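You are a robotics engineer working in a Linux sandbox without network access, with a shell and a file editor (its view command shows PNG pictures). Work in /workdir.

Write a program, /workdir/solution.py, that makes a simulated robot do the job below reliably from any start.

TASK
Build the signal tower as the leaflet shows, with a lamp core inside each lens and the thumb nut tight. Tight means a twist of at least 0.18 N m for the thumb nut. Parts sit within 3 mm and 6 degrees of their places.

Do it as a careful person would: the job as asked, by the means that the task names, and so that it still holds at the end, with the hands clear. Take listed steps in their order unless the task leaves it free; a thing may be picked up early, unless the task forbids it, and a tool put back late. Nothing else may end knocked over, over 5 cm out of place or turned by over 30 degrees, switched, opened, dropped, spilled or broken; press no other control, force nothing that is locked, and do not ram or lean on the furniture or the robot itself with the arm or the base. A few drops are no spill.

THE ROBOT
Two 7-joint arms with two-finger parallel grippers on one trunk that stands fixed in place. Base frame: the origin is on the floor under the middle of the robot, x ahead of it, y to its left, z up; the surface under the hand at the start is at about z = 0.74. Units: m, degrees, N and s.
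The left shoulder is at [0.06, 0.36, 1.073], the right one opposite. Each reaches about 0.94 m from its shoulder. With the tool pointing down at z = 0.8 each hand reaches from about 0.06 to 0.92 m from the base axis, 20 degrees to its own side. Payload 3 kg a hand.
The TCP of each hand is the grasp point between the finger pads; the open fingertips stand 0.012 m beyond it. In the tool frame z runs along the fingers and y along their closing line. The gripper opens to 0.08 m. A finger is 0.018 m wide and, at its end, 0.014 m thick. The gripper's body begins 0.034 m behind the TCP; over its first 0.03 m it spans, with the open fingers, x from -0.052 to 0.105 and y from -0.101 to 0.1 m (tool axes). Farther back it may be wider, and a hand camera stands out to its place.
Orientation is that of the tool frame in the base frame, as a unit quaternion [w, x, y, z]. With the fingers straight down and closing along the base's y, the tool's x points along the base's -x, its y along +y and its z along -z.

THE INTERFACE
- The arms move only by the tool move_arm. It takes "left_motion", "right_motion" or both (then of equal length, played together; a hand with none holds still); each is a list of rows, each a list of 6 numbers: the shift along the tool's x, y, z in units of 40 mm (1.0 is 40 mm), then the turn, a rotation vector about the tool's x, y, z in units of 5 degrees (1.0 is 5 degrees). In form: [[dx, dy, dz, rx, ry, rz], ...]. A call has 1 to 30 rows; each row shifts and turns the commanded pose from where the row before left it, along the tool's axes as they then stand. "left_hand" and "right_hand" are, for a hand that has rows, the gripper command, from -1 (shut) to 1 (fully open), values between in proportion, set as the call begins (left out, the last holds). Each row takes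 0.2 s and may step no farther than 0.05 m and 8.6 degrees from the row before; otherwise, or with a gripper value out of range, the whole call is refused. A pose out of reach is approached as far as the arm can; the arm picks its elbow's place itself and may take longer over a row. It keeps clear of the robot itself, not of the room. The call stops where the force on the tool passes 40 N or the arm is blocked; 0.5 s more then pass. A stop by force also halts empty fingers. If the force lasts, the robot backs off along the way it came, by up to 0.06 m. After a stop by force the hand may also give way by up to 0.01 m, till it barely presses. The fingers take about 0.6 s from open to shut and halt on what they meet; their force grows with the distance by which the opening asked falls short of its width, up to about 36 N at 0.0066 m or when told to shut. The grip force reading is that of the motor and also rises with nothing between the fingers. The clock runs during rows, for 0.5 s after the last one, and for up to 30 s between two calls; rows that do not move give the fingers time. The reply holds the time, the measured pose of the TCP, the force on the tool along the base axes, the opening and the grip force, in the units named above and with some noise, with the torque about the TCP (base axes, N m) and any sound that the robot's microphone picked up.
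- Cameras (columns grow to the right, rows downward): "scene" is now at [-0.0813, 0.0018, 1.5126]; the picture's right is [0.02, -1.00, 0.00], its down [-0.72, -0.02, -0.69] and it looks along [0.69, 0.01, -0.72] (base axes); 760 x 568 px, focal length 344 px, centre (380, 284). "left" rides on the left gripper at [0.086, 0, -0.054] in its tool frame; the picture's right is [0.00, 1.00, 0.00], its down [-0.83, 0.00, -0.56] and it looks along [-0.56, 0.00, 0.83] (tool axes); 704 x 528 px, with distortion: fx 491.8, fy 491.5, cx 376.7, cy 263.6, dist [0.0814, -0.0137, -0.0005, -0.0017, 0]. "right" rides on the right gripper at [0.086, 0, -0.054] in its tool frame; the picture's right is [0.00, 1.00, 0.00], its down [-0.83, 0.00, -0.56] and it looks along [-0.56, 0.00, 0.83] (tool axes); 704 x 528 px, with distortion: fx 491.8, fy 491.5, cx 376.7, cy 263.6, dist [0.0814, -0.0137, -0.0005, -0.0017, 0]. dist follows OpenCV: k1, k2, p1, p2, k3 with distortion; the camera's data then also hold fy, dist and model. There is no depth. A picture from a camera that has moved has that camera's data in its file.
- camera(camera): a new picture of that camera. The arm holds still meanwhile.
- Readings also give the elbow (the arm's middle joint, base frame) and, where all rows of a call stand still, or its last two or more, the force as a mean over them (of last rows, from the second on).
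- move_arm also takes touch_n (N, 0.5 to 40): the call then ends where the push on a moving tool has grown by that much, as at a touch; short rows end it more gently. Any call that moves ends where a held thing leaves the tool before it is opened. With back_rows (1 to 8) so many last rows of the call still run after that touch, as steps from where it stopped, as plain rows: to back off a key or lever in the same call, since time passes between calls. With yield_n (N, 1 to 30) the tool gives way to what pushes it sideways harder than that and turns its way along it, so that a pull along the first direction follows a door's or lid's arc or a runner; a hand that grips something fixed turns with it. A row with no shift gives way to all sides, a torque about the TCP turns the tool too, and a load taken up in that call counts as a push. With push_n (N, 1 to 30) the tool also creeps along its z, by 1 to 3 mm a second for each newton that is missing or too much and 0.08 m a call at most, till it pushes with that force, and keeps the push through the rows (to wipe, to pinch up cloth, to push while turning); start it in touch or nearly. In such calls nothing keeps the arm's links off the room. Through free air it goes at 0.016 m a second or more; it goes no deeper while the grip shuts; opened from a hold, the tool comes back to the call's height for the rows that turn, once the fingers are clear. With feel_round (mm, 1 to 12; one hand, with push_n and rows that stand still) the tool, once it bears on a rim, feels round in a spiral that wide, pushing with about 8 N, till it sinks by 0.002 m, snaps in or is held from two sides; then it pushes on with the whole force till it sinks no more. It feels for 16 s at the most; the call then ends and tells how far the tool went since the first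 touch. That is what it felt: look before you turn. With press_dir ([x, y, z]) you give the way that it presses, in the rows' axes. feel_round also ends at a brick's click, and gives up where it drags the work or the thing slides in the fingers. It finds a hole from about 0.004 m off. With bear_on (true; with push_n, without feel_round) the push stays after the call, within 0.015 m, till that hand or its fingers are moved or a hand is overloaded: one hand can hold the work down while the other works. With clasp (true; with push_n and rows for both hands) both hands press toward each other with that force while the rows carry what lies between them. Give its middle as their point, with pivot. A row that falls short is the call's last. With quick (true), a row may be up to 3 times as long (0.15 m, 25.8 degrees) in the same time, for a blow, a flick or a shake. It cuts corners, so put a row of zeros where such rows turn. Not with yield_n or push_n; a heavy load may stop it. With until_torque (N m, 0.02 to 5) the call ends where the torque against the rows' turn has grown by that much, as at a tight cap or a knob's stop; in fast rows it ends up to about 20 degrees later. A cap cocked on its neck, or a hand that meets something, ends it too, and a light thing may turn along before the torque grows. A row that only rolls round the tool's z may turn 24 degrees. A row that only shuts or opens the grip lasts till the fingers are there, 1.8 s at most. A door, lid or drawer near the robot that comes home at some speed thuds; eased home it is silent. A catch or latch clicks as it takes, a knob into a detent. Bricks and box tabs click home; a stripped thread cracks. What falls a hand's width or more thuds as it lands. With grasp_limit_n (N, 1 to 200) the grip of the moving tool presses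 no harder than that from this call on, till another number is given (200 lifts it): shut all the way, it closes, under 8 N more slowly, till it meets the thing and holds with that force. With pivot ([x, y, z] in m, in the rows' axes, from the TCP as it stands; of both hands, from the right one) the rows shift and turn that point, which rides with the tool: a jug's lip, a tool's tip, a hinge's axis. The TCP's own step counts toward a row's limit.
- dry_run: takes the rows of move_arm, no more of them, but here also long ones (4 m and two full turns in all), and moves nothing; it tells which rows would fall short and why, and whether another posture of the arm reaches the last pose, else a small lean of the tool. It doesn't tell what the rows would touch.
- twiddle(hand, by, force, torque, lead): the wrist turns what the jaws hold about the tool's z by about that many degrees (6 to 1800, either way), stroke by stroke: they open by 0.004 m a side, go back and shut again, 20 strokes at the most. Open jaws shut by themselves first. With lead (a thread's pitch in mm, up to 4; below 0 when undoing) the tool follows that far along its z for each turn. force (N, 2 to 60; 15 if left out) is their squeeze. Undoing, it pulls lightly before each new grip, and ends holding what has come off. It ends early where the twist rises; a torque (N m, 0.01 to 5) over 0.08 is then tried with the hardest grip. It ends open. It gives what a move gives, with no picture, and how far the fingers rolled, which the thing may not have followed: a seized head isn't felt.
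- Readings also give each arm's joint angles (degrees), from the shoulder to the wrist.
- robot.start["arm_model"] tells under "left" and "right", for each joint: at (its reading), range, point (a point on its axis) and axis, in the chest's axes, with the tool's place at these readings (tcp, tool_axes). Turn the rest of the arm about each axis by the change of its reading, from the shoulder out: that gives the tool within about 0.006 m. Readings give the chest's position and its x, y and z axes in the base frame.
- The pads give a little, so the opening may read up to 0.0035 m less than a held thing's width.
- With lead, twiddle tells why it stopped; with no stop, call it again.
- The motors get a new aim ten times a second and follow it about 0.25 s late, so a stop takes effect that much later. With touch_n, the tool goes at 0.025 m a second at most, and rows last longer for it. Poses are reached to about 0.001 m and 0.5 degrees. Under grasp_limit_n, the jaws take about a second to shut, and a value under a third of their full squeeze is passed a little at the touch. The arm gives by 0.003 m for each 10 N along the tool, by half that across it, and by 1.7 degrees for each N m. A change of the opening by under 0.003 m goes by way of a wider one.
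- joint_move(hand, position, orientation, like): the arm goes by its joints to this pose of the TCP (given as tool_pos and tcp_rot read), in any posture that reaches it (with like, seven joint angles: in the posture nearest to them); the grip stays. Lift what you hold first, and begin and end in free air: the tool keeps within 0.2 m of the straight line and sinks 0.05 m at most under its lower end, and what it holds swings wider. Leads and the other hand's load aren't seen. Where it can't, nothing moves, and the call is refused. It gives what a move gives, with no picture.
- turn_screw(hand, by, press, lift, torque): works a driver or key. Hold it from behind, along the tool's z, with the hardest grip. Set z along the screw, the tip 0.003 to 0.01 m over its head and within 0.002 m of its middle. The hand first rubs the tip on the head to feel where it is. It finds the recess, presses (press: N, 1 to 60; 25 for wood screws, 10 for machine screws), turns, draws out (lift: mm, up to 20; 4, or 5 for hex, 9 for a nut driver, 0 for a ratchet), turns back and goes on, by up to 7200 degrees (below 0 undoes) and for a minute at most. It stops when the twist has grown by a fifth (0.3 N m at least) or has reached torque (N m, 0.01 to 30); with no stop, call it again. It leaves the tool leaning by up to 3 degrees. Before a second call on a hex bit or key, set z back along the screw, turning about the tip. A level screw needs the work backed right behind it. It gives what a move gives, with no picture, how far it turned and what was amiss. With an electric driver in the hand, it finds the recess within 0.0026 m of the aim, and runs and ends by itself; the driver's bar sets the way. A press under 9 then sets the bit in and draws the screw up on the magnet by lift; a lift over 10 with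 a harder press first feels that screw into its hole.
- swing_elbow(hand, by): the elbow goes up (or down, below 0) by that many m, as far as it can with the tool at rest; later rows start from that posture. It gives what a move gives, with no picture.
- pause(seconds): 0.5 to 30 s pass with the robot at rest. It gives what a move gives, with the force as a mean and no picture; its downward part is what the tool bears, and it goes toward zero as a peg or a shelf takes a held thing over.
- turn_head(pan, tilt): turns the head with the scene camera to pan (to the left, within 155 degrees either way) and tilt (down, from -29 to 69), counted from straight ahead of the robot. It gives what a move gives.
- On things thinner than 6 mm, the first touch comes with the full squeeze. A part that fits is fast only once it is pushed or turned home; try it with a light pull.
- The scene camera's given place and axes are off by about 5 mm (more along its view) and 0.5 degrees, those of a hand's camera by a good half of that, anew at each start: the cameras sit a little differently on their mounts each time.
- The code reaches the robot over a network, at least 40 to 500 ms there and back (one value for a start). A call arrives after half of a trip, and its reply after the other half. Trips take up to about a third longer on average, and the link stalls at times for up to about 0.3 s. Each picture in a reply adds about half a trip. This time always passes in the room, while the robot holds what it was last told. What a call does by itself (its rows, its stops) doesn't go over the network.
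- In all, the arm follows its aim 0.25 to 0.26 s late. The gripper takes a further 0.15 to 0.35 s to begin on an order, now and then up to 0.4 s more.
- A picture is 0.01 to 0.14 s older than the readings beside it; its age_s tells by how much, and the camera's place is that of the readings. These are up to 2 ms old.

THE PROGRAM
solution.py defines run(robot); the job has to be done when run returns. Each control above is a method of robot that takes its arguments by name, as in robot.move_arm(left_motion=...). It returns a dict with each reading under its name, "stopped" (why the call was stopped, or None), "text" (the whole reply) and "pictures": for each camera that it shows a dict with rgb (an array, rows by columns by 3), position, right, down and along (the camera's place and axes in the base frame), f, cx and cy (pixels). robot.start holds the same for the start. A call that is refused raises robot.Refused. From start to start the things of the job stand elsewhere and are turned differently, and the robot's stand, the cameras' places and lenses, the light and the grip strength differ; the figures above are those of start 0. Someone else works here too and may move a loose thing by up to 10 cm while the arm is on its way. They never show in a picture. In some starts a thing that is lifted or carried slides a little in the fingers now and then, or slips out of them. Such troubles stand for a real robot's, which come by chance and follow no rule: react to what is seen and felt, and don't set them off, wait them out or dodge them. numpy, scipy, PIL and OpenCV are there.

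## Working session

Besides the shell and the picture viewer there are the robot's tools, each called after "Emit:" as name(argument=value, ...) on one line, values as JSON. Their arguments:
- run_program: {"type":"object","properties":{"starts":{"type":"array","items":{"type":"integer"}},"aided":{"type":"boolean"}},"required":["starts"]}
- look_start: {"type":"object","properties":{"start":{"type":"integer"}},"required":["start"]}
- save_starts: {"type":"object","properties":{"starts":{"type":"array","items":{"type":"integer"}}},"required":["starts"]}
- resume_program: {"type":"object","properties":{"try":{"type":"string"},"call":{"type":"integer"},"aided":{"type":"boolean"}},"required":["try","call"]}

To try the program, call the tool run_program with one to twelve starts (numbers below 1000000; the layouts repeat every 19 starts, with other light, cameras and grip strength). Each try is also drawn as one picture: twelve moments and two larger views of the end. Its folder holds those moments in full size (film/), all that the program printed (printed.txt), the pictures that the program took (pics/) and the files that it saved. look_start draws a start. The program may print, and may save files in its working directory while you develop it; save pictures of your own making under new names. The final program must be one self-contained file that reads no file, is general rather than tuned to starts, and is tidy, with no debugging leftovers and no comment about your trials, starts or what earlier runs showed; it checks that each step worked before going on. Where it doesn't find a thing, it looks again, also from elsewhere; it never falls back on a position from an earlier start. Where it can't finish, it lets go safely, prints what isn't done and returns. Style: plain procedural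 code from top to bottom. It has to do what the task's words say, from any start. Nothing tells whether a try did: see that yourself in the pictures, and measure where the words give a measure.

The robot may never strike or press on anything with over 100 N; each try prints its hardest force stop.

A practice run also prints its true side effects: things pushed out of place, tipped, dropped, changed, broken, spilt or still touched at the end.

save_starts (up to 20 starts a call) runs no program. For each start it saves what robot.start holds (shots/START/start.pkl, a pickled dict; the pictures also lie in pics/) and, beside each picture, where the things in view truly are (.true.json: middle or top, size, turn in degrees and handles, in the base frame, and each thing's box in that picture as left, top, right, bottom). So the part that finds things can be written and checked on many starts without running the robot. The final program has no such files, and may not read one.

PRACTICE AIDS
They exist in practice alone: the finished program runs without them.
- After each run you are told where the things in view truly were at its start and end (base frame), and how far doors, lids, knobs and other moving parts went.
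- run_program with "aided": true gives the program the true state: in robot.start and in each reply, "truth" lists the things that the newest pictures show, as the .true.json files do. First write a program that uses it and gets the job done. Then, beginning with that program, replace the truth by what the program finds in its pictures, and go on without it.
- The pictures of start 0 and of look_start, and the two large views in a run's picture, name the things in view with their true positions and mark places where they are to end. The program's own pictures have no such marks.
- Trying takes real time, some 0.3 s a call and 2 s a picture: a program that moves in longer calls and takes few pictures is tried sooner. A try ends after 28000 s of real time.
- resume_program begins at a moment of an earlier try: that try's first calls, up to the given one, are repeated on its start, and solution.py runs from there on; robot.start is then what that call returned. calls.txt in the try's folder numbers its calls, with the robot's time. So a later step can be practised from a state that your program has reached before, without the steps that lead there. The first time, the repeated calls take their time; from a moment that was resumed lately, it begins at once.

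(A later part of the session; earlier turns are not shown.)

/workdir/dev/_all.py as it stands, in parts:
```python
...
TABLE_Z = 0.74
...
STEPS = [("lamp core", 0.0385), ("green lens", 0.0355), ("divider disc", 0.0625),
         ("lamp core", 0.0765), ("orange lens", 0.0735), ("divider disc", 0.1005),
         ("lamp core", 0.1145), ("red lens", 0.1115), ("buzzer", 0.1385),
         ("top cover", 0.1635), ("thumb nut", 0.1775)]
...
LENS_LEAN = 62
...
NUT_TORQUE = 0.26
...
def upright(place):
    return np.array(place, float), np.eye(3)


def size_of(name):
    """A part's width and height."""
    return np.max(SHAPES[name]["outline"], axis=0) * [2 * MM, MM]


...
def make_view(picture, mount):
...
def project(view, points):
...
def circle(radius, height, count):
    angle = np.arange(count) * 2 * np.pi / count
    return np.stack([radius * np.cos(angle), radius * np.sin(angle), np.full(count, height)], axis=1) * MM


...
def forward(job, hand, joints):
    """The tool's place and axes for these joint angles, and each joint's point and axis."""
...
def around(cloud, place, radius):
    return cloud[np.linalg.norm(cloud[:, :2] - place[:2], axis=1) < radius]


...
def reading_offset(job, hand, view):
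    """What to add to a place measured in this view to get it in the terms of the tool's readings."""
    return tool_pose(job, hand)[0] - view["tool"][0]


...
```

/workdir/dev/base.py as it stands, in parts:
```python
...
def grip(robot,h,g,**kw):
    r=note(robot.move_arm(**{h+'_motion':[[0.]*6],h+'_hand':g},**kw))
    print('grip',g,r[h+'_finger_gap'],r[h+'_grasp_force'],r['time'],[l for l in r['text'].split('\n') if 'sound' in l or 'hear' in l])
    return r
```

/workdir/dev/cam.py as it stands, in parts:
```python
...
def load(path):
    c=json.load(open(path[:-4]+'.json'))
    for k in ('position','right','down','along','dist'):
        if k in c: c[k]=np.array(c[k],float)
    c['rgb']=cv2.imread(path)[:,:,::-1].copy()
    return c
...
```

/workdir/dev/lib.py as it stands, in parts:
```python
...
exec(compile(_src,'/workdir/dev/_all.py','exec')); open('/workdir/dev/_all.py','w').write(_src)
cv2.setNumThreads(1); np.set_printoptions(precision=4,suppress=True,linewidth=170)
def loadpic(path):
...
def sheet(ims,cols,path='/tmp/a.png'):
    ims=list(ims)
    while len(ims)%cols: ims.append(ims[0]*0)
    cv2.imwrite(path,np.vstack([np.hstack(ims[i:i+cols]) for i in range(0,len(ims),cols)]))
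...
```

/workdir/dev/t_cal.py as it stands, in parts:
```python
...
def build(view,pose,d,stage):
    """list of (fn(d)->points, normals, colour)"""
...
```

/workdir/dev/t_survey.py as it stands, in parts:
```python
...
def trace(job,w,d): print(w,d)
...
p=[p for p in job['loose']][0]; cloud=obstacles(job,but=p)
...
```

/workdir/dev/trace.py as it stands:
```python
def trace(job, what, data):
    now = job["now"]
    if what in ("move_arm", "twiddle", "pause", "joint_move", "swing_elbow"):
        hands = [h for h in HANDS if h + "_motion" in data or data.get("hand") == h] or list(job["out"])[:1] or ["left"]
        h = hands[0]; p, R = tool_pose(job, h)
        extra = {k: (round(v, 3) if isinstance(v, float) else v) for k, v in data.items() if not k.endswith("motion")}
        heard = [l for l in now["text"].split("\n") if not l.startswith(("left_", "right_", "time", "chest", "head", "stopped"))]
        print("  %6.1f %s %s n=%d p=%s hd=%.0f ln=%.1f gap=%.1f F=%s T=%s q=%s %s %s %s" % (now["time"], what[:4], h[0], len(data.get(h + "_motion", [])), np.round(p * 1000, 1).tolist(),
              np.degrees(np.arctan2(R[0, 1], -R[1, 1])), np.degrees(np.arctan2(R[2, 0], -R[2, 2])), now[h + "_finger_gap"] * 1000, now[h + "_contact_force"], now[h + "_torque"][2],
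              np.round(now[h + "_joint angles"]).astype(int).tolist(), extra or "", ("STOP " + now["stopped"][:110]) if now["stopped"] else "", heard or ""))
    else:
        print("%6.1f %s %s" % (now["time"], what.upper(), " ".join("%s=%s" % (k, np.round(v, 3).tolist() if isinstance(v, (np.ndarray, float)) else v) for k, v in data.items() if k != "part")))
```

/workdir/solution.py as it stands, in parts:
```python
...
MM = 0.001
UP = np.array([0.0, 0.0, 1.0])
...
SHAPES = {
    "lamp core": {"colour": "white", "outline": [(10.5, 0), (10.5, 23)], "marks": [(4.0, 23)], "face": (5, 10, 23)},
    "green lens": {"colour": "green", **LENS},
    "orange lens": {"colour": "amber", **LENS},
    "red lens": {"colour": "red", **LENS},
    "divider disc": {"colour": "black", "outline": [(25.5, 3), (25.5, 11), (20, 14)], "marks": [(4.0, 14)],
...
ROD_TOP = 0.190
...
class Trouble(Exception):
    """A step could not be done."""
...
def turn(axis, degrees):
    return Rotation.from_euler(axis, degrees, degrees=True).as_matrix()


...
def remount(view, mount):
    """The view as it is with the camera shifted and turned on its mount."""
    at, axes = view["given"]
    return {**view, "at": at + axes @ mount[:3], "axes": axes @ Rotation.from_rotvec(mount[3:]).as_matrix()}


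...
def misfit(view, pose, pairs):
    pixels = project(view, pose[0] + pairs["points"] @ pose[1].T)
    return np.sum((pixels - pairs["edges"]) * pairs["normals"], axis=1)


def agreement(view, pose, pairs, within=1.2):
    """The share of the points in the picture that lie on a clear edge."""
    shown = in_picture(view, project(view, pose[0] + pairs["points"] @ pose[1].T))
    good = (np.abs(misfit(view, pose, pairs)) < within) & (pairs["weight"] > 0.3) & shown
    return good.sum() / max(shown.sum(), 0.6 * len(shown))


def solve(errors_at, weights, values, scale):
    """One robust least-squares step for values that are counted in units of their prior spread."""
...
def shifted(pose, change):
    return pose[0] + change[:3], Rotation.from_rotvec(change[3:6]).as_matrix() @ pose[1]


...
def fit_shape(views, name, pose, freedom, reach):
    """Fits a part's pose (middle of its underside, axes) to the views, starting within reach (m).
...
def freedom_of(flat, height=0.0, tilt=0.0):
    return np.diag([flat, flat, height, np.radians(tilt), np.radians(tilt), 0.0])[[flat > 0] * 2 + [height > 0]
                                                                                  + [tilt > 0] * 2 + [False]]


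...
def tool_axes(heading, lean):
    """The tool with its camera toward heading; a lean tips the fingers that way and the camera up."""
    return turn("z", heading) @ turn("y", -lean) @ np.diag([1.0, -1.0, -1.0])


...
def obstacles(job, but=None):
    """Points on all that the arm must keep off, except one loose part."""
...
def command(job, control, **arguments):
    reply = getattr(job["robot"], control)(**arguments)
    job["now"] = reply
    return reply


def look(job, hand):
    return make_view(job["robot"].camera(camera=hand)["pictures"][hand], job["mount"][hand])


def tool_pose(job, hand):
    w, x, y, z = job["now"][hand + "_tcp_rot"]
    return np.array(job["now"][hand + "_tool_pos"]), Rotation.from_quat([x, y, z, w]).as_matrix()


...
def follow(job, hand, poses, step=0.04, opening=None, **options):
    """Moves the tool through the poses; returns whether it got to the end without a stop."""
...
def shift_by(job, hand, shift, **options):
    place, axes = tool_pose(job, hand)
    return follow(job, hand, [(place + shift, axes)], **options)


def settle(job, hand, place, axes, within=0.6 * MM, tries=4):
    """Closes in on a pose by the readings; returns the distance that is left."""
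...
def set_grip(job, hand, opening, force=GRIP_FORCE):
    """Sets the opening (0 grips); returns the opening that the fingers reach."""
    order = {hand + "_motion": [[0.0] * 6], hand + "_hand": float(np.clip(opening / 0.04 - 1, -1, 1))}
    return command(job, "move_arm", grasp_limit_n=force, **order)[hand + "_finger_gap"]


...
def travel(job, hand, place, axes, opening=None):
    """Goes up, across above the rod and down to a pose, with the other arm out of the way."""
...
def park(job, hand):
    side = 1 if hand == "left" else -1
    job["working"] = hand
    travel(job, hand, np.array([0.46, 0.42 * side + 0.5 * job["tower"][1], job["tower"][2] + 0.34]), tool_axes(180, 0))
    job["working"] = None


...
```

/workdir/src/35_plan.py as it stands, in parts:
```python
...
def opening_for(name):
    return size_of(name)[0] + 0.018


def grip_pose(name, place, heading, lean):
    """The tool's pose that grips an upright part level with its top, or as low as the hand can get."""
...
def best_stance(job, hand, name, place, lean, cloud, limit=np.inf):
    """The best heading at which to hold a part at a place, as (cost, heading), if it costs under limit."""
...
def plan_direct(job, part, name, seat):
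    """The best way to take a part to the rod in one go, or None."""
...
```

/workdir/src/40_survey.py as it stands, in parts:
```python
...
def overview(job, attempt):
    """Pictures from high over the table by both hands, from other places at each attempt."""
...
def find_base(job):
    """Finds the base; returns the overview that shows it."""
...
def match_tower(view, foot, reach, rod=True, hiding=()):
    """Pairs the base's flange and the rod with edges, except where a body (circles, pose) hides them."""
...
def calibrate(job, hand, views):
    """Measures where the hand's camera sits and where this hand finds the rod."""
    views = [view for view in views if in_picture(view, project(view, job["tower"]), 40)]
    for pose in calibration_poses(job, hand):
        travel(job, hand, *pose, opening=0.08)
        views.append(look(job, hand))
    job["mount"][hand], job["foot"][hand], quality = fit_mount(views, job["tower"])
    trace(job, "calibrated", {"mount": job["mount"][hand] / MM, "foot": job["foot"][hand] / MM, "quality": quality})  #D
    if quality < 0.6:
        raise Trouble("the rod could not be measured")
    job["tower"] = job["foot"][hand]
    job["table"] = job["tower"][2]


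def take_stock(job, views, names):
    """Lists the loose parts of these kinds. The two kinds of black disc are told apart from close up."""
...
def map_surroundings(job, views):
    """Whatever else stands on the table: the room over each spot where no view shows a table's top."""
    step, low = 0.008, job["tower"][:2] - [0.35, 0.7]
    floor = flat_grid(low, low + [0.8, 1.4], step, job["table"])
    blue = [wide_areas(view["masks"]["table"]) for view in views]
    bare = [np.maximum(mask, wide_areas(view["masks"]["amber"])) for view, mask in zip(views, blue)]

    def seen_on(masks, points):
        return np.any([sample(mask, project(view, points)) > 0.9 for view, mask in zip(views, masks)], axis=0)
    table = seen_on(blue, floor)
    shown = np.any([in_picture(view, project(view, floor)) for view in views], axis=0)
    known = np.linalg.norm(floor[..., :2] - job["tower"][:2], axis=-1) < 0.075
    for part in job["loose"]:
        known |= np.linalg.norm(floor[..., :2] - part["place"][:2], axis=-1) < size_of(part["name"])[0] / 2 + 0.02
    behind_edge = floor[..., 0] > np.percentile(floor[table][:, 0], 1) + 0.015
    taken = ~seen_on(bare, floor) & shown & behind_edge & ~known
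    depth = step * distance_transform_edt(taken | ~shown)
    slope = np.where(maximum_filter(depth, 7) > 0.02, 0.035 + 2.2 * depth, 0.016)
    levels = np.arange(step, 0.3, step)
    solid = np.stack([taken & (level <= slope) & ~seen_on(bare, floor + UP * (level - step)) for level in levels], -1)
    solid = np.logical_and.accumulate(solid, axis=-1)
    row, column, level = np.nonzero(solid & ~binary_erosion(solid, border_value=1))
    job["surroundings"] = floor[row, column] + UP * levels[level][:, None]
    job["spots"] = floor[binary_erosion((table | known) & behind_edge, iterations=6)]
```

View /tmp/a.png

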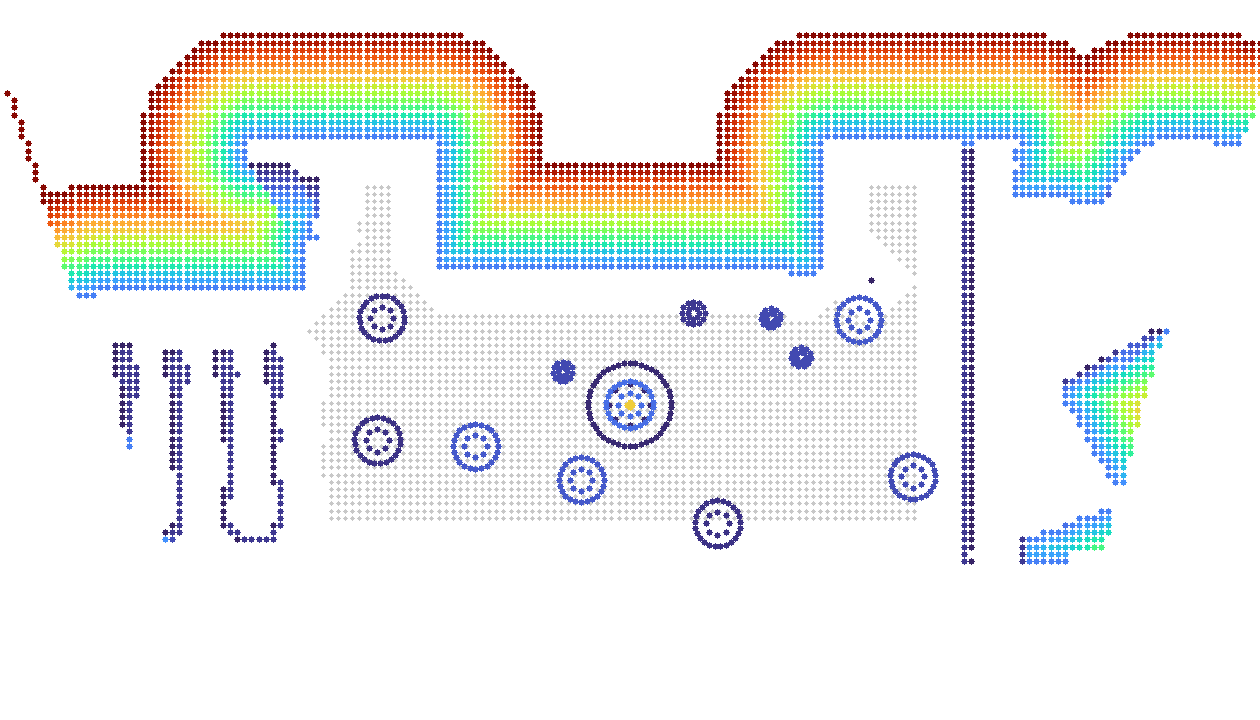

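```bash
cd /workdir && python - <<'E'
s=open('src/40_survey.py').read()
s=s.replace('''    depth = step * distance_transform_edt(taken | ~shown)
    slope = np.where(maximum_filter(depth, 7) > 0.02, 0.035 + 2.2 * depth, 0.016)
''','''    front = np.maximum.accumulate(np.where(taken, 0.0, floor[..., 0]), axis=0)
    bulky = maximum_filter(distance_transform_edt(taken), 7) * step > 0.02
    slope = np.where(bulky, 0.035 + 2.2 * (floor[..., 0] - front), 0.016)
''')
s=s.replace('''    job["tower"] = job["foot"][hand]
    job["table"] = job["tower"][2]
''','''    job["tower"] = np.mean(list(job["foot"].values()), axis=0)
    job["table"] = job["tower"][2]


def survey(job, views, names):
    take_stock(job, views, names)
    map_surroundings(job, views)
''')
open('src/40_survey.py','w').write(s)
s=open('src/35_plan.py').read()
s+='''

def plan_detour(job, part, name, seat):
    """A way to move a part to a free spot from which it can go to the rod in one go, or None."""
    cloud = obstacles(job, but=part)
    spots = job["spots"][::7]
    room = np.array([np.linalg.norm(around(cloud, spot, 0.15)[:, :2] - spot[:2], axis=1).min(initial=0.15)
                     for spot in spots])
    merit = room - 0.25 * np.linalg.norm(spots - (job["tower"] - [0.08, 0, 0]), axis=1)
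    grips = [(*best_stance(job, hand, name, part["place"], lean, cloud), hand, lean)
             for hand in HANDS for lean in (0, 15, -15, 30, 45, LENS_LEAN)]
    grips = sorted((grip for grip in grips if grip[1] is not None), key=lambda grip: grip[0] + 1.2 * abs(grip[3]))
    others = [other for other in job["loose"] if other is not part]
    for _ in range(8):
        spot = spots[merit.argmax()]
        merit[np.linalg.norm(spots - spot, axis=1) < 0.05] = -np.inf
        moved = {**part, "place": spot}
        if not grips or plan_direct({**job, "loose": others + [moved]}, moved, name, seat) is None:
            continue
        for cost, heading, hand, lean in grips:
            extra, goal_heading = best_stance(job, hand, name, spot, lean, cloud)
            if goal_heading is not None:
                return {"cost": cost + extra, "part": part, "hand": hand, "lean": lean, "heading": heading,
                        "goal heading": goal_heading, "spot": spot}
    return None


def plan_for(job, name, seat):
    """The best plan for a loose part of this kind, or None."""
    parts = [part for part in job["loose"] if part["scores"].get(name, 0) > max(part["scores"].values()) - 0.25]
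    likely = [part for part in parts if part["name"] == name and part["scores"][name] > 0.72]
    for choice in likely, [part for part in parts if not any(part is other for other in likely)]:
        for planner in plan_direct, plan_detour:
            plans = [plan for plan in (planner(job, part, name, seat) for part in choice) if plan]
            if plans:
                return min(plans, key=lambda plan: plan["cost"])
    return None
'''
open('src/35_plan.py','w').write(s)
E
cat > src/50_work.py <<'E'


# ---------------------------------------------------------------- taking a part and putting it down

def height_of(job, hand):
    return tool_pose(job, hand)[0][2]


def close_on(job, hand, name, place):
    """Grips the upright part that stands between the fingers, and notes how it lies in the hand."""
    gap = set_grip(job, hand, 0)
    if not -0.004 < gap - size_of(name)[0] < 0.002:
        raise Trouble("the %s is not properly between the fingers" % name)
    at, axes = tool_pose(job, hand)
    job["held"] = {"name": name, "hand": hand, "pose": (axes.T @ (place - at) * [1, 0, 1], axes.T)}


def pick(job, plan, name):
    """Takes a last look at a loose part and grips it. Returns False if it proves to be the other kind of disc."""
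    hand, part = plan["hand"], plan["part"]
    place, axes = grip_pose(name, part["place"], plan["heading"], plan["lean"])
    travel(job, hand, place + 0.045 * UP, axes, opening=opening_for(name))
    view = look(job, hand)
    kinds = [kind for kind in ("divider disc", "top cover") if kind != name and name in ("divider disc", "top cover")]
    fits = {kind: fit_shape([view], SHAPES[kind], upright(part["place"]), freedom_of(0.005, 0.0007), 0.007)
            for kind in [name] + kinds}
    kind = max(fits, key=lambda kind: fits[kind][1])
    (seen, _), score = fits[kind]
    trace(job, "last look", {"moved": (seen - part["place"]) / MM, "scores": [round(f[1], 2) for f in fits.values()]})  #D
    if score < 0.6:
        raise Trouble("the %s is no longer where it was" % name)
    if kind != name:
        part.update(name=kind, scores={kind: score})
        return False
    shift = (seen - part["place"] + reading_offset(job, hand, view)) * [1, 1, 0]
    settle(job, hand, place + shift + 0.04 * UP, axes, 0.003, 1)
    if not follow(job, hand, [(place + shift + 0.002 * UP, axes)], touch_n=5):
        raise Trouble("the hand met something beside the %s" % name)
    settle(job, hand, place + shift, axes, 0.5 * MM if name == "thumb nut" else 1.2 * MM, 3)
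    close_on(job, hand, name, part["place"] + shift)
    job["loose"] = [other for other in job["loose"] if other is not part]
    return True


def measure_held(job, view):
    """Measures anew how the part lies in the hand, where it may have slid or tipped."""
    held, (at, axes) = job["held"], view["tool"]
    shape = SHAPES[held["name"]]
    shape = {**shape, "colour": None if shape["colour"] in ("white", "grey") else shape["colour"]}
    start = at + axes @ held["pose"][0], axes @ held["pose"][1]
    up, across = start[1][:, 2], axes[:, 1]
    ways = np.zeros((4, 6))
    ways[:3, :3] = np.cross(across, up), across, up
    ways[3] = np.concatenate([np.cross(across, start[0] - at), across])
    pose, score = fit_shape([view], shape, start, ways * np.array([[2], [1], [1], [25]]) * MM, 0.003)
    trace(job, "in hand", {"score": score, "shift": axes.T @ (pose[0] - start[0]) / MM, "tilt": np.degrees(Rotation.from_matrix(pose[1] @ start[1].T).as_rotvec() @ across)})  #D
    if score < 0.7:
        guesses = [shifted(start, np.array([ahead * MM, 0, rise * MM, np.radians(tilt)]) @ ways)
                   for ahead, rise, tilt in [(0, 0, 0), (0, -4, 0), (0, -8, 0), (4, 0, 0), (-4, 0, 0), (4, -4, 0),
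                                             (-4, -4, 0), (0, 0, 12), (0, 0, -12), (0, -4, 15), (0, -4, -15)]]
        fits = [fit_shape([view], shape, guess, ways * np.array([[4], [1], [4], [150]]) * MM, 0.003) for guess in guesses]
        pose, score = max([(pose, score + 0.05)] + fits, key=lambda fit: fit[1])
        trace(job, "in hand wide", {"score": score, "shift": axes.T @ (pose[0] - start[0]) / MM, "tilt": np.degrees(Rotation.from_matrix(pose[1] @ start[1].T).as_rotvec() @ across)})  #D
    if score < 0.45:
        raise Trouble("the %s lies oddly in the hand" % held["name"])
    held["pose"] = axes.T @ (pose[0] - at), axes.T @ pose[1]


def holding_pose(job, heading, place):
    """The tool's pose, at this heading, that holds the part upright with its underside at a place."""
    offset, axes = job["held"]["pose"]
    axes = tool_axes(heading, np.degrees(np.arctan2(axes[0, 2], -axes[2, 2])))
    return place - axes @ offset, axes


def put_down(job, heading, spot):
    """Stands the held part on a free spot of the table."""
    name, hand = job["held"]["name"], job["held"]["hand"]
    travel(job, hand, *holding_pose(job, heading, spot + 0.03 * UP))
    measure_held(job, look(job, hand))
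    follow(job, hand, [holding_pose(job, heading, spot - 0.004 * UP)], touch_n=3)
    set_grip(job, hand, opening_for(name))
    job["loose"].append({"name": name, "place": spot, "scores": {name: 1.0}})


def fetch(job, name, seat):
    """Takes a part of this kind into a hand that can bring it to the rod; returns the heading to use there."""
    for _ in range(6):
        plan = plan_for(job, name, seat)
        if plan is None:
            break
        trace(job, "plan " + name, {**plan, "at": plan["part"]["place"]})  #D
        if pick(job, plan, name):
            if "spot" not in plan:
                return plan["goal heading"]
            put_down(job, plan["goal heading"], plan["spot"])
    raise Trouble("no %s was found where a hand can take it" % name)


# ---------------------------------------------------------------- work at the rod

def sight_rod(job, hand, view, hiding=()):
    """The rod's foot as this view shows it."""
    foot, stack = job["foot"][hand], ([(25.5, 36), (25.5, job["stack"] / MM)], upright(job["foot"][hand]))
    spread, values = np.array([0.5, 0.5, 0.3]) * MM, np.zeros(3)
    for reach in 4, 2:
        found = match_tower(view, foot + values * spread, reach, hiding=[stack, *hiding])
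        values = solve(lambda x: np.concatenate([misfit(view, upright(foot + x * spread), pairs) for pairs in found]),
                       0.3 * np.concatenate([pairs["weight"] for pairs in found]), values, 0.6)
    trace(job, "rod", {"shift": values * spread / MM, "points": [int((p["weight"] > 0.3).sum()) for p in found], "agree": [round(float(agreement(view, upright(foot + values * spread), p)), 2) for p in found]})  #D
    return foot + values * spread


def line_up(job, heading, clear):
    """Holds the part over the rod and measures both; returns the rod's foot in the terms of the readings."""
    held = job["held"]
    hand = held["hand"]
    travel(job, hand, *holding_pose(job, heading, job["foot"][hand] + (ROD_TOP + clear) * UP))
    view = look(job, hand)
    measure_held(job, view)
    at, axes = view["tool"]
    body = SHAPES[held["name"]]["outline"], (at + axes @ held["pose"][0], axes @ held["pose"][1])
    hiding = [] if held["name"].endswith("lens") else [body]
    return sight_rod(job, hand, view, hiding) + reading_offset(job, hand, view)


def underside(job):
    """The height of the held part's underside over the table."""
    at, axes = tool_pose(job, job["held"]["hand"])
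    return (at + axes @ job["held"]["pose"][0])[2] - job["table"]


def thread_part(job, heading, seat):
    """Slips the held part over the rod, takes it down as far as the hand can go and lets it slide home."""
    name, hand = job["held"]["name"], job["held"]["hand"]
    for nudge in (0, 0), (0, 0), (1.3, 0), (-1.3, 0), (0, 1.3), (0, -1.3):
        foot = line_up(job, heading, 0.032) + turn("z", heading) @ np.append(nudge, 0) * MM
        place, axes = holding_pose(job, heading, foot + (ROD_TOP + 0.003) * UP)
        settle(job, hand, place, axes, 0.45 * MM, 5)
        lowest = max(foot[2] + ROD_TOP - 0.029, holding_pose(job, heading, foot + (seat - 0.002) * UP)[0][2])
        follow(job, hand, [(np.append(place[:2], lowest), axes)], touch_n=6)
        if underside(job) < ROD_TOP - 0.006:
            set_grip(job, hand, opening_for(name))
            return
    raise Trouble("the %s would not go over the rod" % name)


def seat_lens(job, heading, seat):
    """Lowers the held lens round the rod and its lamp core until it stands."""
    name, hand = job["held"]["name"], job["held"]["hand"]
    foot = line_up(job, heading, 0.022)
    back = -0.005 * turn("z", heading)[:, 0]
    settle(job, hand, *holding_pose(job, heading, foot + back + (ROD_TOP + 0.005) * UP), 0.0015, 2)
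    if not follow(job, hand, [holding_pose(job, heading, foot + back + (seat + 0.008) * UP)], touch_n=5):
        raise Trouble("the %s met something on its way down" % name)
    view = look(job, hand)
    measure_held(job, view)
    foot = sight_rod(job, hand, view) + reading_offset(job, hand, view)
    settle(job, hand, *holding_pose(job, heading, foot + (seat + 0.006) * UP), 0.6 * MM)
    follow(job, hand, [holding_pose(job, heading, foot + (seat - 0.004) * UP)], touch_n=3)
    trace(job, "lens down", {"over seat": (underside(job) - seat) / MM})  #D
    set_grip(job, hand, opening_for(name))
    shift_by(job, hand, 1.6 * back)


def check_seat(job, hand, name, seat):
    """Looks whether a part is home; returns its pose and whether it is."""
    shift_by(job, hand, UP * max(0.0, job["table"] + seat + size_of(name)[1] + 0.03 - height_of(job, hand)))
    view = look(job, hand)
    job["stack"] = max(job["stack"], seat + size_of(name)[1])
    home = sight_rod(job, hand, view) + seat * UP
    shape = SHAPES[name]
    shape = {**shape, "colour": None if shape["colour"] in ("white", "grey") else shape["colour"]}
    freedom = freedom_of(0.003, 0.001, 2) if name.endswith("lens") else freedom_of(0.0005, 0.003, 2)
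    pose, score = fit_shape([view], shape, upright(home), freedom, 0.003)
    tilt = np.degrees(np.arccos(min(1.0, pose[1][2, 2])))
    trace(job, "seat", {"score": score, "off": (pose[0] - home) / MM, "tilt": tilt})  #D
    return pose, score > 0.5 and np.linalg.norm(pose[0] - home) < 0.002 and tilt < 4


def screw_nut(job, heading, seat):
    hand = job["held"]["hand"]
    foot = line_up(job, heading, 0.025)
    place, axes = holding_pose(job, heading, foot + (ROD_TOP + 0.003) * UP)
    settle(job, hand, place, axes, 0.35 * MM, 6)
    follow(job, hand, [(place - 0.008 * UP, axes)], touch_n=3)
    trace(job, "nut down", {"over tip": (underside(job) - ROD_TOP) / MM})  #D
    look(job, hand)  #D
    job["held"] = None
    for _ in range(6):
        reply = command(job, "twiddle", hand=hand, by=1800, force=12, torque=NUT_TORQUE, lead=1)
        look(job, hand)  #D
        if reply["stopped"]:
            break
E
cat > src/90_run.py <<'E'


# ---------------------------------------------------------------- the job

def add_part(job, name, seat):
    heading = fetch(job, name, seat)
    hand = job["held"]["hand"]
    if name == "thumb nut":
        screw_nut(job, heading, seat)
    elif name.endswith("lens"):
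        seat_lens(job, heading, seat)
    else:
        thread_part(job, heading, seat)
    check_seat(job, hand, name, seat)


def new_job(robot):
    return {"robot": robot, "now": robot.start, "arm_model": robot.start["arm_model"],
            "chest": np.array(robot.start["chest position"]), "mount": {hand: np.zeros(6) for hand in HANDS},
            "foot": {}, "table": TABLE_Z, "tower": None, "stack": 0.04, "loose": [], "surroundings": np.zeros((0, 3)),
            "out": set(), "held": None}


def run(robot):
    job = new_job(robot)
    views = find_base(job)
    for hand in HANDS:
        calibrate(job, hand, [view for owner, view in views if owner == hand])
    survey(job, [remount(view, job["mount"][hand]) for hand, view in views], sorted(dict(STEPS)))
    for index, (name, seat) in enumerate(STEPS):
        checkpoint(job, index)  #D
        for attempt in range(4):
            try:
                add_part(job, name, seat)
                break
            except Trouble as trouble:
                print("Trouble:", trouble)
                if job["held"]:
                    return
                survey(job, [view for _, view in overview(job, attempt)], sorted(dict(STEPS[index:])))
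    for hand in job["out"].copy():
        park(job, hand)
E
cat >> dev/trace.py <<'E'


def checkpoint(job, index):
    import pickle
    print("===== step", index, STEPS[index][0])
    pickle.dump({k: v for k, v in job.items() if k not in ("robot", "now")}, open("job%02d.pkl" % index, "wb"))
E
cat > dev/build.sh <<'E'
#!/bin/bash
# build.sh dev|final
cd /workdir
if [ "$1" = final ]; then cat src/[0-9]*.py | grep -v '#D$' > solution.py; else cat src/[0-9]*.py dev/trace.py $2 > solution.py; fi
python -m pyflakes solution.py 2>/dev/null; python -c "import ast;ast.parse(open('/workdir/solution.py').read())"; wc -l solution.py
E
chmod +x dev/build.sh; sed -i 's|^cv2.setNumThreads|def trace(job,w,d): pass\ncv2.setNumThreads|' dev/lib.py; dev/build.sh dev; cat >> dev/t_survey.py <<'E'
t=time.time(); print(plan_for(job,'thumb nut',0.1775),time.time()-t)
E
python dev/t_survey.py | tail -1
```

```text
1073 solution.py
{'cost': np.float64(65.60782538644216), 'part': {'name': 'thumb nut', 'place': array([0.7492, 0.0047, 0.74  ]), 'scores': {'thumb nut': 0.9458333333333333}}, 'hand': 'right', 'lean': -15, 'heading': 180, 'goal heading': 10, 'spot': array([ 0.5215, -0.0724,  0.74  ])} 6.1492555141448975
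```

Emit:
run_program(starts=[0])

```text
start 0: the program ran to its end; ended at 554 s after 257 calls; force stops 0; side effects: none; picture: runs/007_start0/film.png
truly, at the start (base frame, m): lamp core middle [0.744, -0.081, 0.752], turned -97.0 degrees; green lens middle [0.742, -0.179, 0.755], turned -166.0 degrees; divider disc middle [0.516, -0.022, 0.747], turned 69.0 degrees; lamp core middle [0.683, 0.151, 0.752], turned -84.0 degrees; orange lens middle [0.6, 0.247, 0.755], turned 71.0 degrees; divider disc middle [0.608, 0.356, 0.747], turned 28.0 degrees; lamp core middle [0.7, -0.115, 0.752], turned 169.0 degrees; red lens middle [0.563, 0.131, 0.755], turned -158.0 degrees; buzzer middle [0.567, -0.239, 0.752], turned -88.0 degrees; top cover middle [0.742, 0.351, 0.747], turned -153.0 degrees; thumb nut middle [0.749, 0.004, 0.748], turned 0.0 degrees; black plug middle [0.683, 0.467, 0.747], turned -90.0 degrees; black lead middle [0.571, 0.494, 0.743]; black plug middle [0.683, 0.521, 0.747], turned -90.0 degrees; leaflet middle [0.869, 0.075, 0.883], turned -90.0 degrees
truly, at the end (base frame, m): green lens middle [0.648, 0.075, 0.79], turned -106.0 degrees; divider disc middle [0.648, 0.075, 0.809], turned 107.0 degrees; orange lens middle [0.648, 0.075, 0.828], turned 17.0 degrees; divider disc middle [0.648, 0.076, 0.847], turned -24.0 degrees; red lens middle [0.648, 0.075, 0.865], turned -158.0 degrees; buzzer middle [0.649, 0.075, 0.89], turned -58.0 degrees; top cover middle [0.649, 0.076, 0.909], turned -144.0 degrees; thumb nut middle [0.749, 0.004, 0.748], turned 0.0 degrees; black lead middle [0.571, 0.494, 0.743]; grey t-shirt middle [0.515, -0.542, 0.75]; white lead middle [0.571, 0.602, 0.743]; black plug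 middle [0.683, 0.467, 0.747], turned -90.0 degrees; black plug middle [0.683, 0.521, 0.747], turned -90.0 degrees; white plug middle [0.682, 0.575, 0.747], turned -90.0 degrees; white plug middle [0.682, 0.629, 0.747], turned -90.0 degrees
 ln=0.1 gap=79.6 F=[-0.5, -0.5, 0.1] T=0.03 q=[10, -29, 7, 142, 3, 67, 14] {'right_hand': 1.0}  ["right joints allow a turn about the tool's z of: [160.0, -280.0]"]
   520.3 move l n=7 p=[616.8, 219.2, 1105.1] hd=-180 ln=15.3 gap=80.0 F=[0.3, 0.7, -0.8] T=-0.01 q=[18, 13, -5, 94, 4, 88, 12] {'left_hand': 1.0}  ["left joints allow a turn about the tool's z of: [220.0, -110.0]"]
   523.4 move r n=7 p=[619.7, -246.3, 1112.2] hd=180 ln=14.9 gap=79.6 F=[1.2, 1.3, -0.1] T=0.01 q=[7, 12, 4, 94, 2, 88, 11] {'right_hand': 1.0}  ["right joints allow a turn about the tool's z of: [110.0, -220.0]"]
 523.4 STOCK name=thumb nut place=[0.749, 0.005, 0.739] seen={'thumb nut': [0.94, 0.92]}
Trouble: no thumb nut was found where a hand can take it
   531.6 move l n=10 p=[461.1, 454.4, 1081.8] hd=-180 ln=0.5 gap=80.0 F=[0.1, -0.3, -0.1] T=-0.03 q=[6, -25, -18, 142, -8, 63, -6]   ["left joints allow a turn about the tool's z of: [240.0, -140.0]"]
   534.0 move r n=7 p=[460.6, -378.2, 1076.4] hd=-180 ln=-0.2 gap=79.6 F=[0.6, 0.5, -0.4] T=0.04 q=[1, -26, -3, 144, -1, 61, -2]   ["right joints allow a turn about the tool's z of: [170.0, -260.0]"]
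   536.5 move l n=7 p=[471.0, 288.0, 1111.1] hd=-180 ln=-0.1 gap=80.0 F=[-0.7, 1.0, 0.4] T=0.01 q=[14, -25, -4, 138, -2, 66, 12] {'left_hand': 1.0}  ["left joints allow a turn about the tool's z of: [270.0, -160.0]"]
   539.5 move r n=7 p=[470.0, -174.2, 1110.8] hd=-180 ln=-0.1 gap=79.6 F=[-0.4, -0.1, -0.2] T=-0.01 q=[10, -19, 13, 133, 5, 66, 21] {'right_hand': 1.0}  ["right joints allow a turn about the tool's z of: [100.0, -240.0]"]
   542.7 move l n=7 p=[621.2, 287.3, 1110.2] hd=180 ln=14.9 gap=80.0 F=[-0.5, 0.3, -0.3] T=0.05 q=[12, 11, -6, 96, 3, 88, 6] {'left_hand': 1.0}  ["left joints allow a turn about the tool's z of: [210.0, -110.0]"]
   545.7 move r n=7 p=[620.9, -173.1, 1108.7] hd=180 ln=15.4 gap=79.6 F=[0.2, -0.1, 0.5] T=0.0 q=[8, 16, 10, 89, 2, 89, 18] {'right_hand': 1.0}  ["right joints allow a turn about the tool's z of: [100.0, -230.0]"]
 545.7 STOCK name=thumb nut place=[0.749, 0.005, 0.739] seen={'thumb nut': [0.92, 0.9, 0.9]}
   550.6 move l n=8 p=[457.4, 455.2, 1081.4] hd=180 ln=-0.1 gap=80.0 F=[0.3, -0.1, 0.8] T=0.01 q=[2, -26, -14, 143, -7, 62, -8]   ["left joints allow a turn about the tool's z of: [250.0, -140.0]"]
   553.3 move r n=9 p=[459.4, -383.1, 1079.4] hd=-180 ln=-0.3 gap=79.6 F=[-0.2, 0.4, 0.0] T=-0.01 q=[-2, -26, -1, 144, -1, 62, -3]   ["right joints allow a turn about the tool's z of: [170.0, -260.0]"]
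```

```bash
cd /workdir; sed -i 's/not l.startswith(("left_", "right_",/not l.startswith(("left joints", "right joints", "left_", "right_",/' dev/trace.py; sed -i 's/ \["\(left\|right\) joints allow[^"]*"\]//' runs/007_start0/printed.txt; grep -v "^  .* move " runs/007_start0/printed.txt | grep -v STOCK | cut -c1-190 | head -150
```

```text
  36.5 CALIBRATED mount=[-2.922, -1.262, -2.823, 2.678, -2.6, -1.383] foot=[648.19, 75.014, 739.831] quality=0.956
  65.1 CALIBRATED mount=[-1.738, 1.291, -5.002, -2.218, -1.298, 2.186] foot=[647.369, 75.665, 739.619] quality=0.965
===== step 0 lamp core
  65.1 PLAN LAMP CORE cost=65.363 hand=left lean=0 heading=50 goal heading=110 at=[0.684, 0.15, 0.74]
  91.3 LAST LOOK moved=[-0.643, 0.095, 0.116] scores=[0.88]
  93.3 SETTLED tries=1 left=[-0.168, 0.217, 1.025]
  97.2 SETTLED tries=1 left=[0.532, -0.783, 0.025]
 103.4 IN HAND score=0.892 shift=[-0.027, -0.047, -0.535] tilt=0.061
 103.4 ROD shift=[-0.43, -0.031, -0.041] points=[93, 28, 47] agree=[0.97, 0.56, 0.85]
 108.2 SETTLED tries=3 left=[-0.022, 0.21, -0.187]
 114.3 ROD shift=[-0.137, 0.311, -0.073] points=[70, 21, 0] agree=[0.73, 0.54, 0.0]
 114.3 SEAT score=0.865 off=[-0.115, 0.271, -0.84] tilt=0.163
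===== step 1 green lens
 114.3 PLAN GREEN LENS cost=105.744 hand=right lean=62 heading=50 goal heading=110 at=[0.742, -0.179, 0.74]
 128.2 LAST LOOK moved=[-0.636, -0.118, -0.735] scores=[0.95]
 128.2 SETTLED tries=0 left=[-0.949, 0.51, -4.988]
 131.7 SETTLED tries=0 left=[0.751, -0.59, -0.788]
 138.1 IN HAND score=0.721 shift=[-0.262, -0.004, 0.215] tilt=-0.579
 138.1 ROD shift=[0.136, -0.123, -0.014] points=[54, 0, 0] agree=[0.89, 0.0, 0.0]
 140.2 SETTLED tries=1 left=[-0.35, 1.297, 0.999]
 147.3 IN HAND score=0.657 shift=[-0.007, 0.006, -0.13] tilt=-0.187
 147.3 IN HAND WIDE score=0.707 shift=[-0.007, 0.006, -0.13] tilt=-0.187
 147.3 ROD shift=[0.098, -0.182, -0.039] points=[13, 4, 0] agree=[0.14, 0.1, 0.0]
 153.8 SETTLED tries=4 left=[0.749, -0.28, 0.215]
 155.3 LENS DOWN over seat=-1.014
 159.4 ROD shift=[0.272, -0.265, -0.135] points=[38, 14, 25] agree=[0.6, 0.33, 0.69]
 159.4 SEAT score=0.842 off=[-0.379, -0.548, -0.667] tilt=0.809
===== step 2 divider disc
 159.4 PLAN DIVIDER DISC cost=47.351 hand=right lean=15 heading=240 goal heading=270 at=[0.515, -0.022, 0.74]
 171.9 LAST LOOK moved=[0.407, 0.215, -0.817] scores=[0.93, 0.72]
 174.1 SETTLED tries=1 left=[0.59, 0.835, -0.655]
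 178.0 SETTLED tries=1 left=[-0.31, -0.465, -0.555]
 184.4 IN HAND score=0.906 shift=[0.199, -0.012, 0.36] tilt=1.051
 184.4 ROD shift=[0.152, -0.03, 0.011] points=[75, 8, 7] agree=[0.78, 0.17, 0.15]
 191.8 SETTLED tries=5 left=[0.031, 0.827, -0.345]
 197.7 ROD shift=[0.079, 0.067, 0.032] points=[67, 15, 16] agree=[0.7, 0.38, 0.42]
 197.7 SEAT score=0.792 off=[-0.276, 0.425, -1.318] tilt=0.493
===== step 3 lamp core
 197.7 PLAN LAMP CORE cost=41.687 hand=right lean=0 heading=230 goal heading=260 at=[0.7, -0.115, 0.74]
 206.2 LAST LOOK moved=[-0.093, 0.101, -0.409] scores=[0.94]
 208.3 SETTLED tries=1 left=[-0.785, -0.189, 0.825]
 212.2 SETTLED tries=1 left=[-0.285, -0.889, -0.175]
 218.2 IN HAND score=0.833 shift=[0.307, 0.137, -0.82] tilt=0.244
 218.2 ROD shift=[-0.006, -0.22, -0.076] points=[70, 20, 48] agree=[0.73, 0.42, 0.98]
 225.7 SETTLED tries=5 left=[-0.591, -0.455, 0.551]
 231.7 ROD shift=[0.248, -0.015, -0.065] points=[69, 14, 8] agree=[0.72, 0.34, 0.28]
 231.7 SEAT score=0.803 off=[-0.721, 0.395, 0.207] tilt=0.077
===== step 4 orange lens
 231.7 PLAN ORANGE LENS cost=91.53 hand=left lean=62 heading=300 goal heading=250 at=[0.601, 0.247, 0.74]
 245.5 LAST LOOK moved=[-0.095, 0.079, -0.272] scores=[0.92]
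 247.5 SETTLED tries=1 left=[0.184, -0.848, 1.312]
 251.3 SETTLED tries=1 left=[0.484, 0.152, 0.112]
 257.6 IN HAND score=0.872 shift=[-0.553, -0.236, 1.135] tilt=0.12
 257.6 ROD shift=[-0.379, -0.213, 0.031] points=[52, 0, 0] agree=[0.9, 0.0, 0.0]
 259.7 SETTLED tries=1 left=[1.002, 0.843, -0.637]
 265.3 IN HAND score=0.841 shift=[-0.006, 0.0, 0.159] tilt=0.316
 265.3 ROD shift=[-0.109, 0.176, 0.084] points=[10, 14, 45] agree=[0.12, 0.29, 0.9]
 271.2 SETTLED tries=4 left=[-0.402, -1.036, 0.817]
 272.8 LENS DOWN over seat=-1.074
 276.6 ROD shift=[0.053, -0.053, 0.041] points=[17, 12, 26] agree=[0.29, 0.21, 0.46]
 276.6 SEAT score=0.843 off=[-0.851, -0.079, -1.115] tilt=0.936
===== step 5 divider disc
 276.6 PLAN DIVIDER DISC cost=49.066 hand=left lean=15 heading=170 goal heading=110 at=[0.608, 0.356, 0.74]
 285.8 LAST LOOK moved=[0.263, 0.033, -0.199] scores=[0.98, 0.74]
 287.9 SETTLED tries=1 left=[-0.157, -0.646, -0.055]
 291.8 SETTLED tries=1 left=[-0.457, -0.646, 0.845]
 300.5 IN HAND score=0.86 shift=[0.798, -0.071, 0.012] tilt=1.184
 300.5 ROD shift=[-0.252, 0.044, -0.031] points=[65, 3, 16] agree=[0.68, 0.04, 0.31]
 308.0 SETTLED tries=5 left=[-0.303, -0.52, 0.841]
 313.7 ROD shift=[-0.136, -0.184, 0.015] points=[66, 7, 3] agree=[0.69, 0.18, 0.1]
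 313.7 SEAT score=0.878 off=[-0.323, -0.016, -1.005] tilt=0.18
===== step 6 lamp core
 313.7 PLAN LAMP CORE cost=96.195 hand=right lean=-15 heading=170 goal heading=280 at=[0.744, -0.081, 0.74]
 327.1 LAST LOOK moved=[0.208, -0.493, 0.167] scores=[0.99]
 329.2 SETTLED tries=1 left=[0.275, 0.255, -1.675]
 331.8 SETTLED tries=0 left=[-0.225, 0.655, -1.675]
 340.1 IN HAND score=0.503 shift=[-1.934, 0.283, 1.218] tilt=-0.123
 340.1 IN HAND WIDE score=0.692 shift=[0.541, 0.023, -0.676] tilt=4.66
 340.1 ROD shift=[0.222, -0.204, -0.09] points=[11, 14, 48] agree=[0.19, 0.3, 0.96]
 344.3 SETTLED tries=2 left=[-0.046, 0.041, 0.248]
 349.3 ROD shift=[0.114, 0.033, 0.091] points=[20, 12, 47] agree=[0.35, 0.25, 0.81]
 349.3 SEAT score=0.856 off=[-0.679, 0.545, 0.153] tilt=0.186
===== step 7 red lens
 349.3 PLAN RED LENS cost=47.176 hand=right lean=62 heading=320 goal heading=320 at=[0.564, 0.129, 0.74]
 357.6 LAST LOOK moved=[-2.145, 1.995, -1.019] scores=[1.0]
 359.6 SETTLED tries=1 left=[0.36, 0.223, 0.112]
 363.5 SETTLED tries=1 left=[0.26, 0.223, -0.088]
 368.9 IN HAND score=0.957 shift=[-0.998, 0.118, 0.351] tilt=-0.168
 368.9 ROD shift=[-0.01, 0.013, 0.001] points=[15, 0, 0] agree=[0.24, 0.0, 0.0]
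 371.0 SETTLED tries=1 left=[-0.463, -0.941, 0.752]
 375.0 IN HAND score=0.978 shift=[0.024, 0.0, 0.131] tilt=0.332
 375.0 ROD shift=[0.011, 0.037, 0.003] points=[4, 0, 0] agree=[0.05, 0.0, 0.0]
 381.0 SETTLED tries=4 left=[-0.978, 0.645, -0.072]
 382.5 LENS DOWN over seat=-1.271
 386.4 ROD shift=[-0.07, -0.163, -0.013] points=[17, 0, 0] agree=[0.27, 0.0, 0.0]
 386.4 SEAT score=0.96 off=[-0.43, 0.749, -2.139] tilt=0.712
===== step 8 buzzer
 386.4 PLAN BUZZER cost=56.765 hand=right lean=15 heading=240 goal heading=270 at=[0.568, -0.239, 0.74]
 394.9 LAST LOOK moved=[-0.732, 0.564, -0.07] scores=[0.91]
 397.0 SETTLED tries=1 left=[-0.295, -0.35, -0.375]
 399.6 SETTLED tries=0 left=[0.605, 0.25, -1.375]
 406.8 IN HAND score=0.798 shift=[0.011, 0.036, -0.723] tilt=0.043
 406.8 ROD shift=[0.256, 0.003, -0.007] points=[66, 0, 0] agree=[0.69, 0.0, 0.0]
 411.7 SETTLED tries=3 left=[-0.182, -0.209, -0.365]
 417.9 ROD shift=[0.163, -0.087, -0.024] points=[66, 0, 0] agree=[0.69, 0.0, 0.0]
 417.9 SEAT score=0.816 off=[0.855, 0.164, -0.8] tilt=0.245
===== step 9 top cover
 417.9 PLAN TOP COVER cost=54.802 hand=left lean=0 heading=100 goal heading=110 at=[0.743, 0.351, 0.74]
 430.5 LAST LOOK moved=[-0.779, -0.455, 0.329] scores=[0.98, 0.56]
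 432.6 SETTLED tries=1 left=[-1.35, -0.565, 0.425]
 437.8 SETTLED tries=2 left=[-0.45, 0.235, 0.225]
 446.2 IN HAND score=0.922 shift=[-0.068, -0.006, -0.341] tilt=0.058
 446.2 ROD shift=[-0.079, -0.331, 0.017] points=[69, 0, 0] agree=[0.72, 0.0, 0.0]
 453.6 SETTLED tries=5 left=[0.244, 0.853, 0.334]
 458.7 ROD shift=[-0.038, -0.021, -0.025] points=[69, 0, 0] agree=[0.72, 0.0, 0.0]
 458.7 SEAT score=0.896 off=[0.663, 0.508, -1.16] tilt=0.097
===== step 10 thumb nut
Trouble: no thumb nut was found where a hand can take it
Trouble: no thumb nut was found where a hand can take it
Trouble: no thumb nut was found where a hand can take it
Trouble: no thumb nut was found where a hand can take it
```

View /workdir/runs/007_start0/film.png

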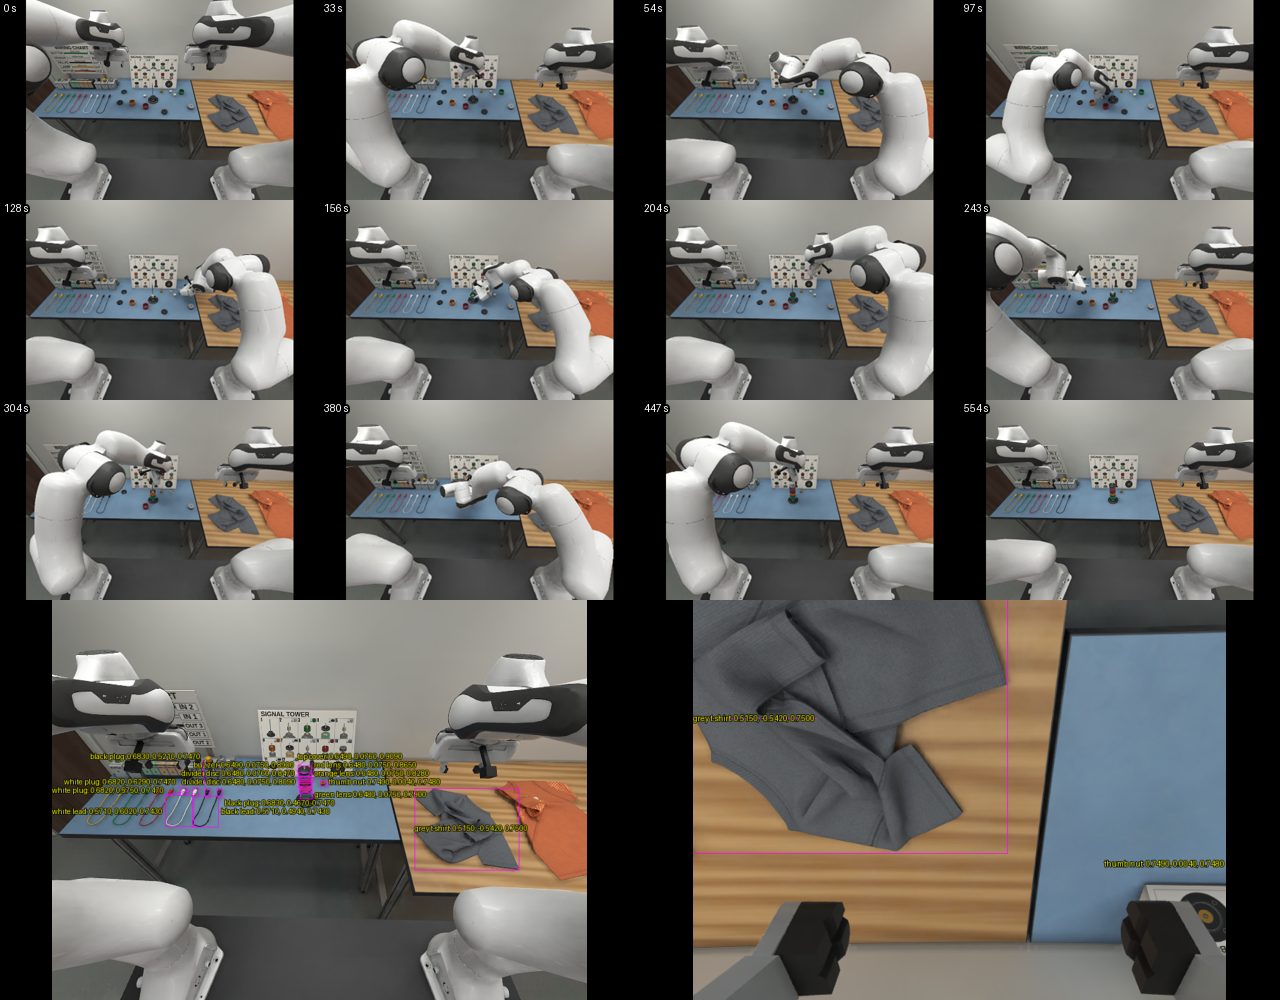

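```bash
cd /workdir && cat > /tmp/z.py <<'E'
exec(open('/workdir/dev/lib.py').read())
ims=[]
for i in (12,33,3,21):
    s=pickle.load(open(f'shots/{i}/start.pkl','rb'))
    job={"arm_model":s["arm_model"],"chest":np.array(s["chest position"])}
    v=make_view(s['pictures']['scene'],np.zeros(6)); im=cv2.resize(s['pictures']['scene']['rgb'][:,:,::-1],None,fx=2.4,fy=2.4,interpolation=cv2.INTER_CUBIC)
    px=lambda p:tuple((project(v,p)*2.4).astype(int).tolist())
    for h in HANDS:
        q=np.array(s[h+'_joint angles']); place,axes,P,Ls=forward(job,h,q)
        cv2.line(im,px(P[3]),px(P[4]),(0,255,0),1); cv2.line(im,px(place),px(place-0.3*axes[:,2]),(255,0,0),1)
        for k in range(-12,13,2):
            cv2.circle(im,px(P[4]+k*0.01*Ls[5]),3,(0,0,255) if k>0 else (255,255,0),-1)
        u=np.cross(Ls[5],Ls[4]); 
        for k in (-0.06,0.06):
            for a in np.linspace(0,6.28,40): cv2.circle(im,px(P[4]+k*Ls[5]+0.05*(np.cos(a)*u+np.sin(a)*Ls[4])),1,(0,0,255) if k>0 else (255,255,0),-1)
    ims.append(im[:450])
sheet(ims,1)
E
python /tmp/z.py
```

```text
(no output)
```

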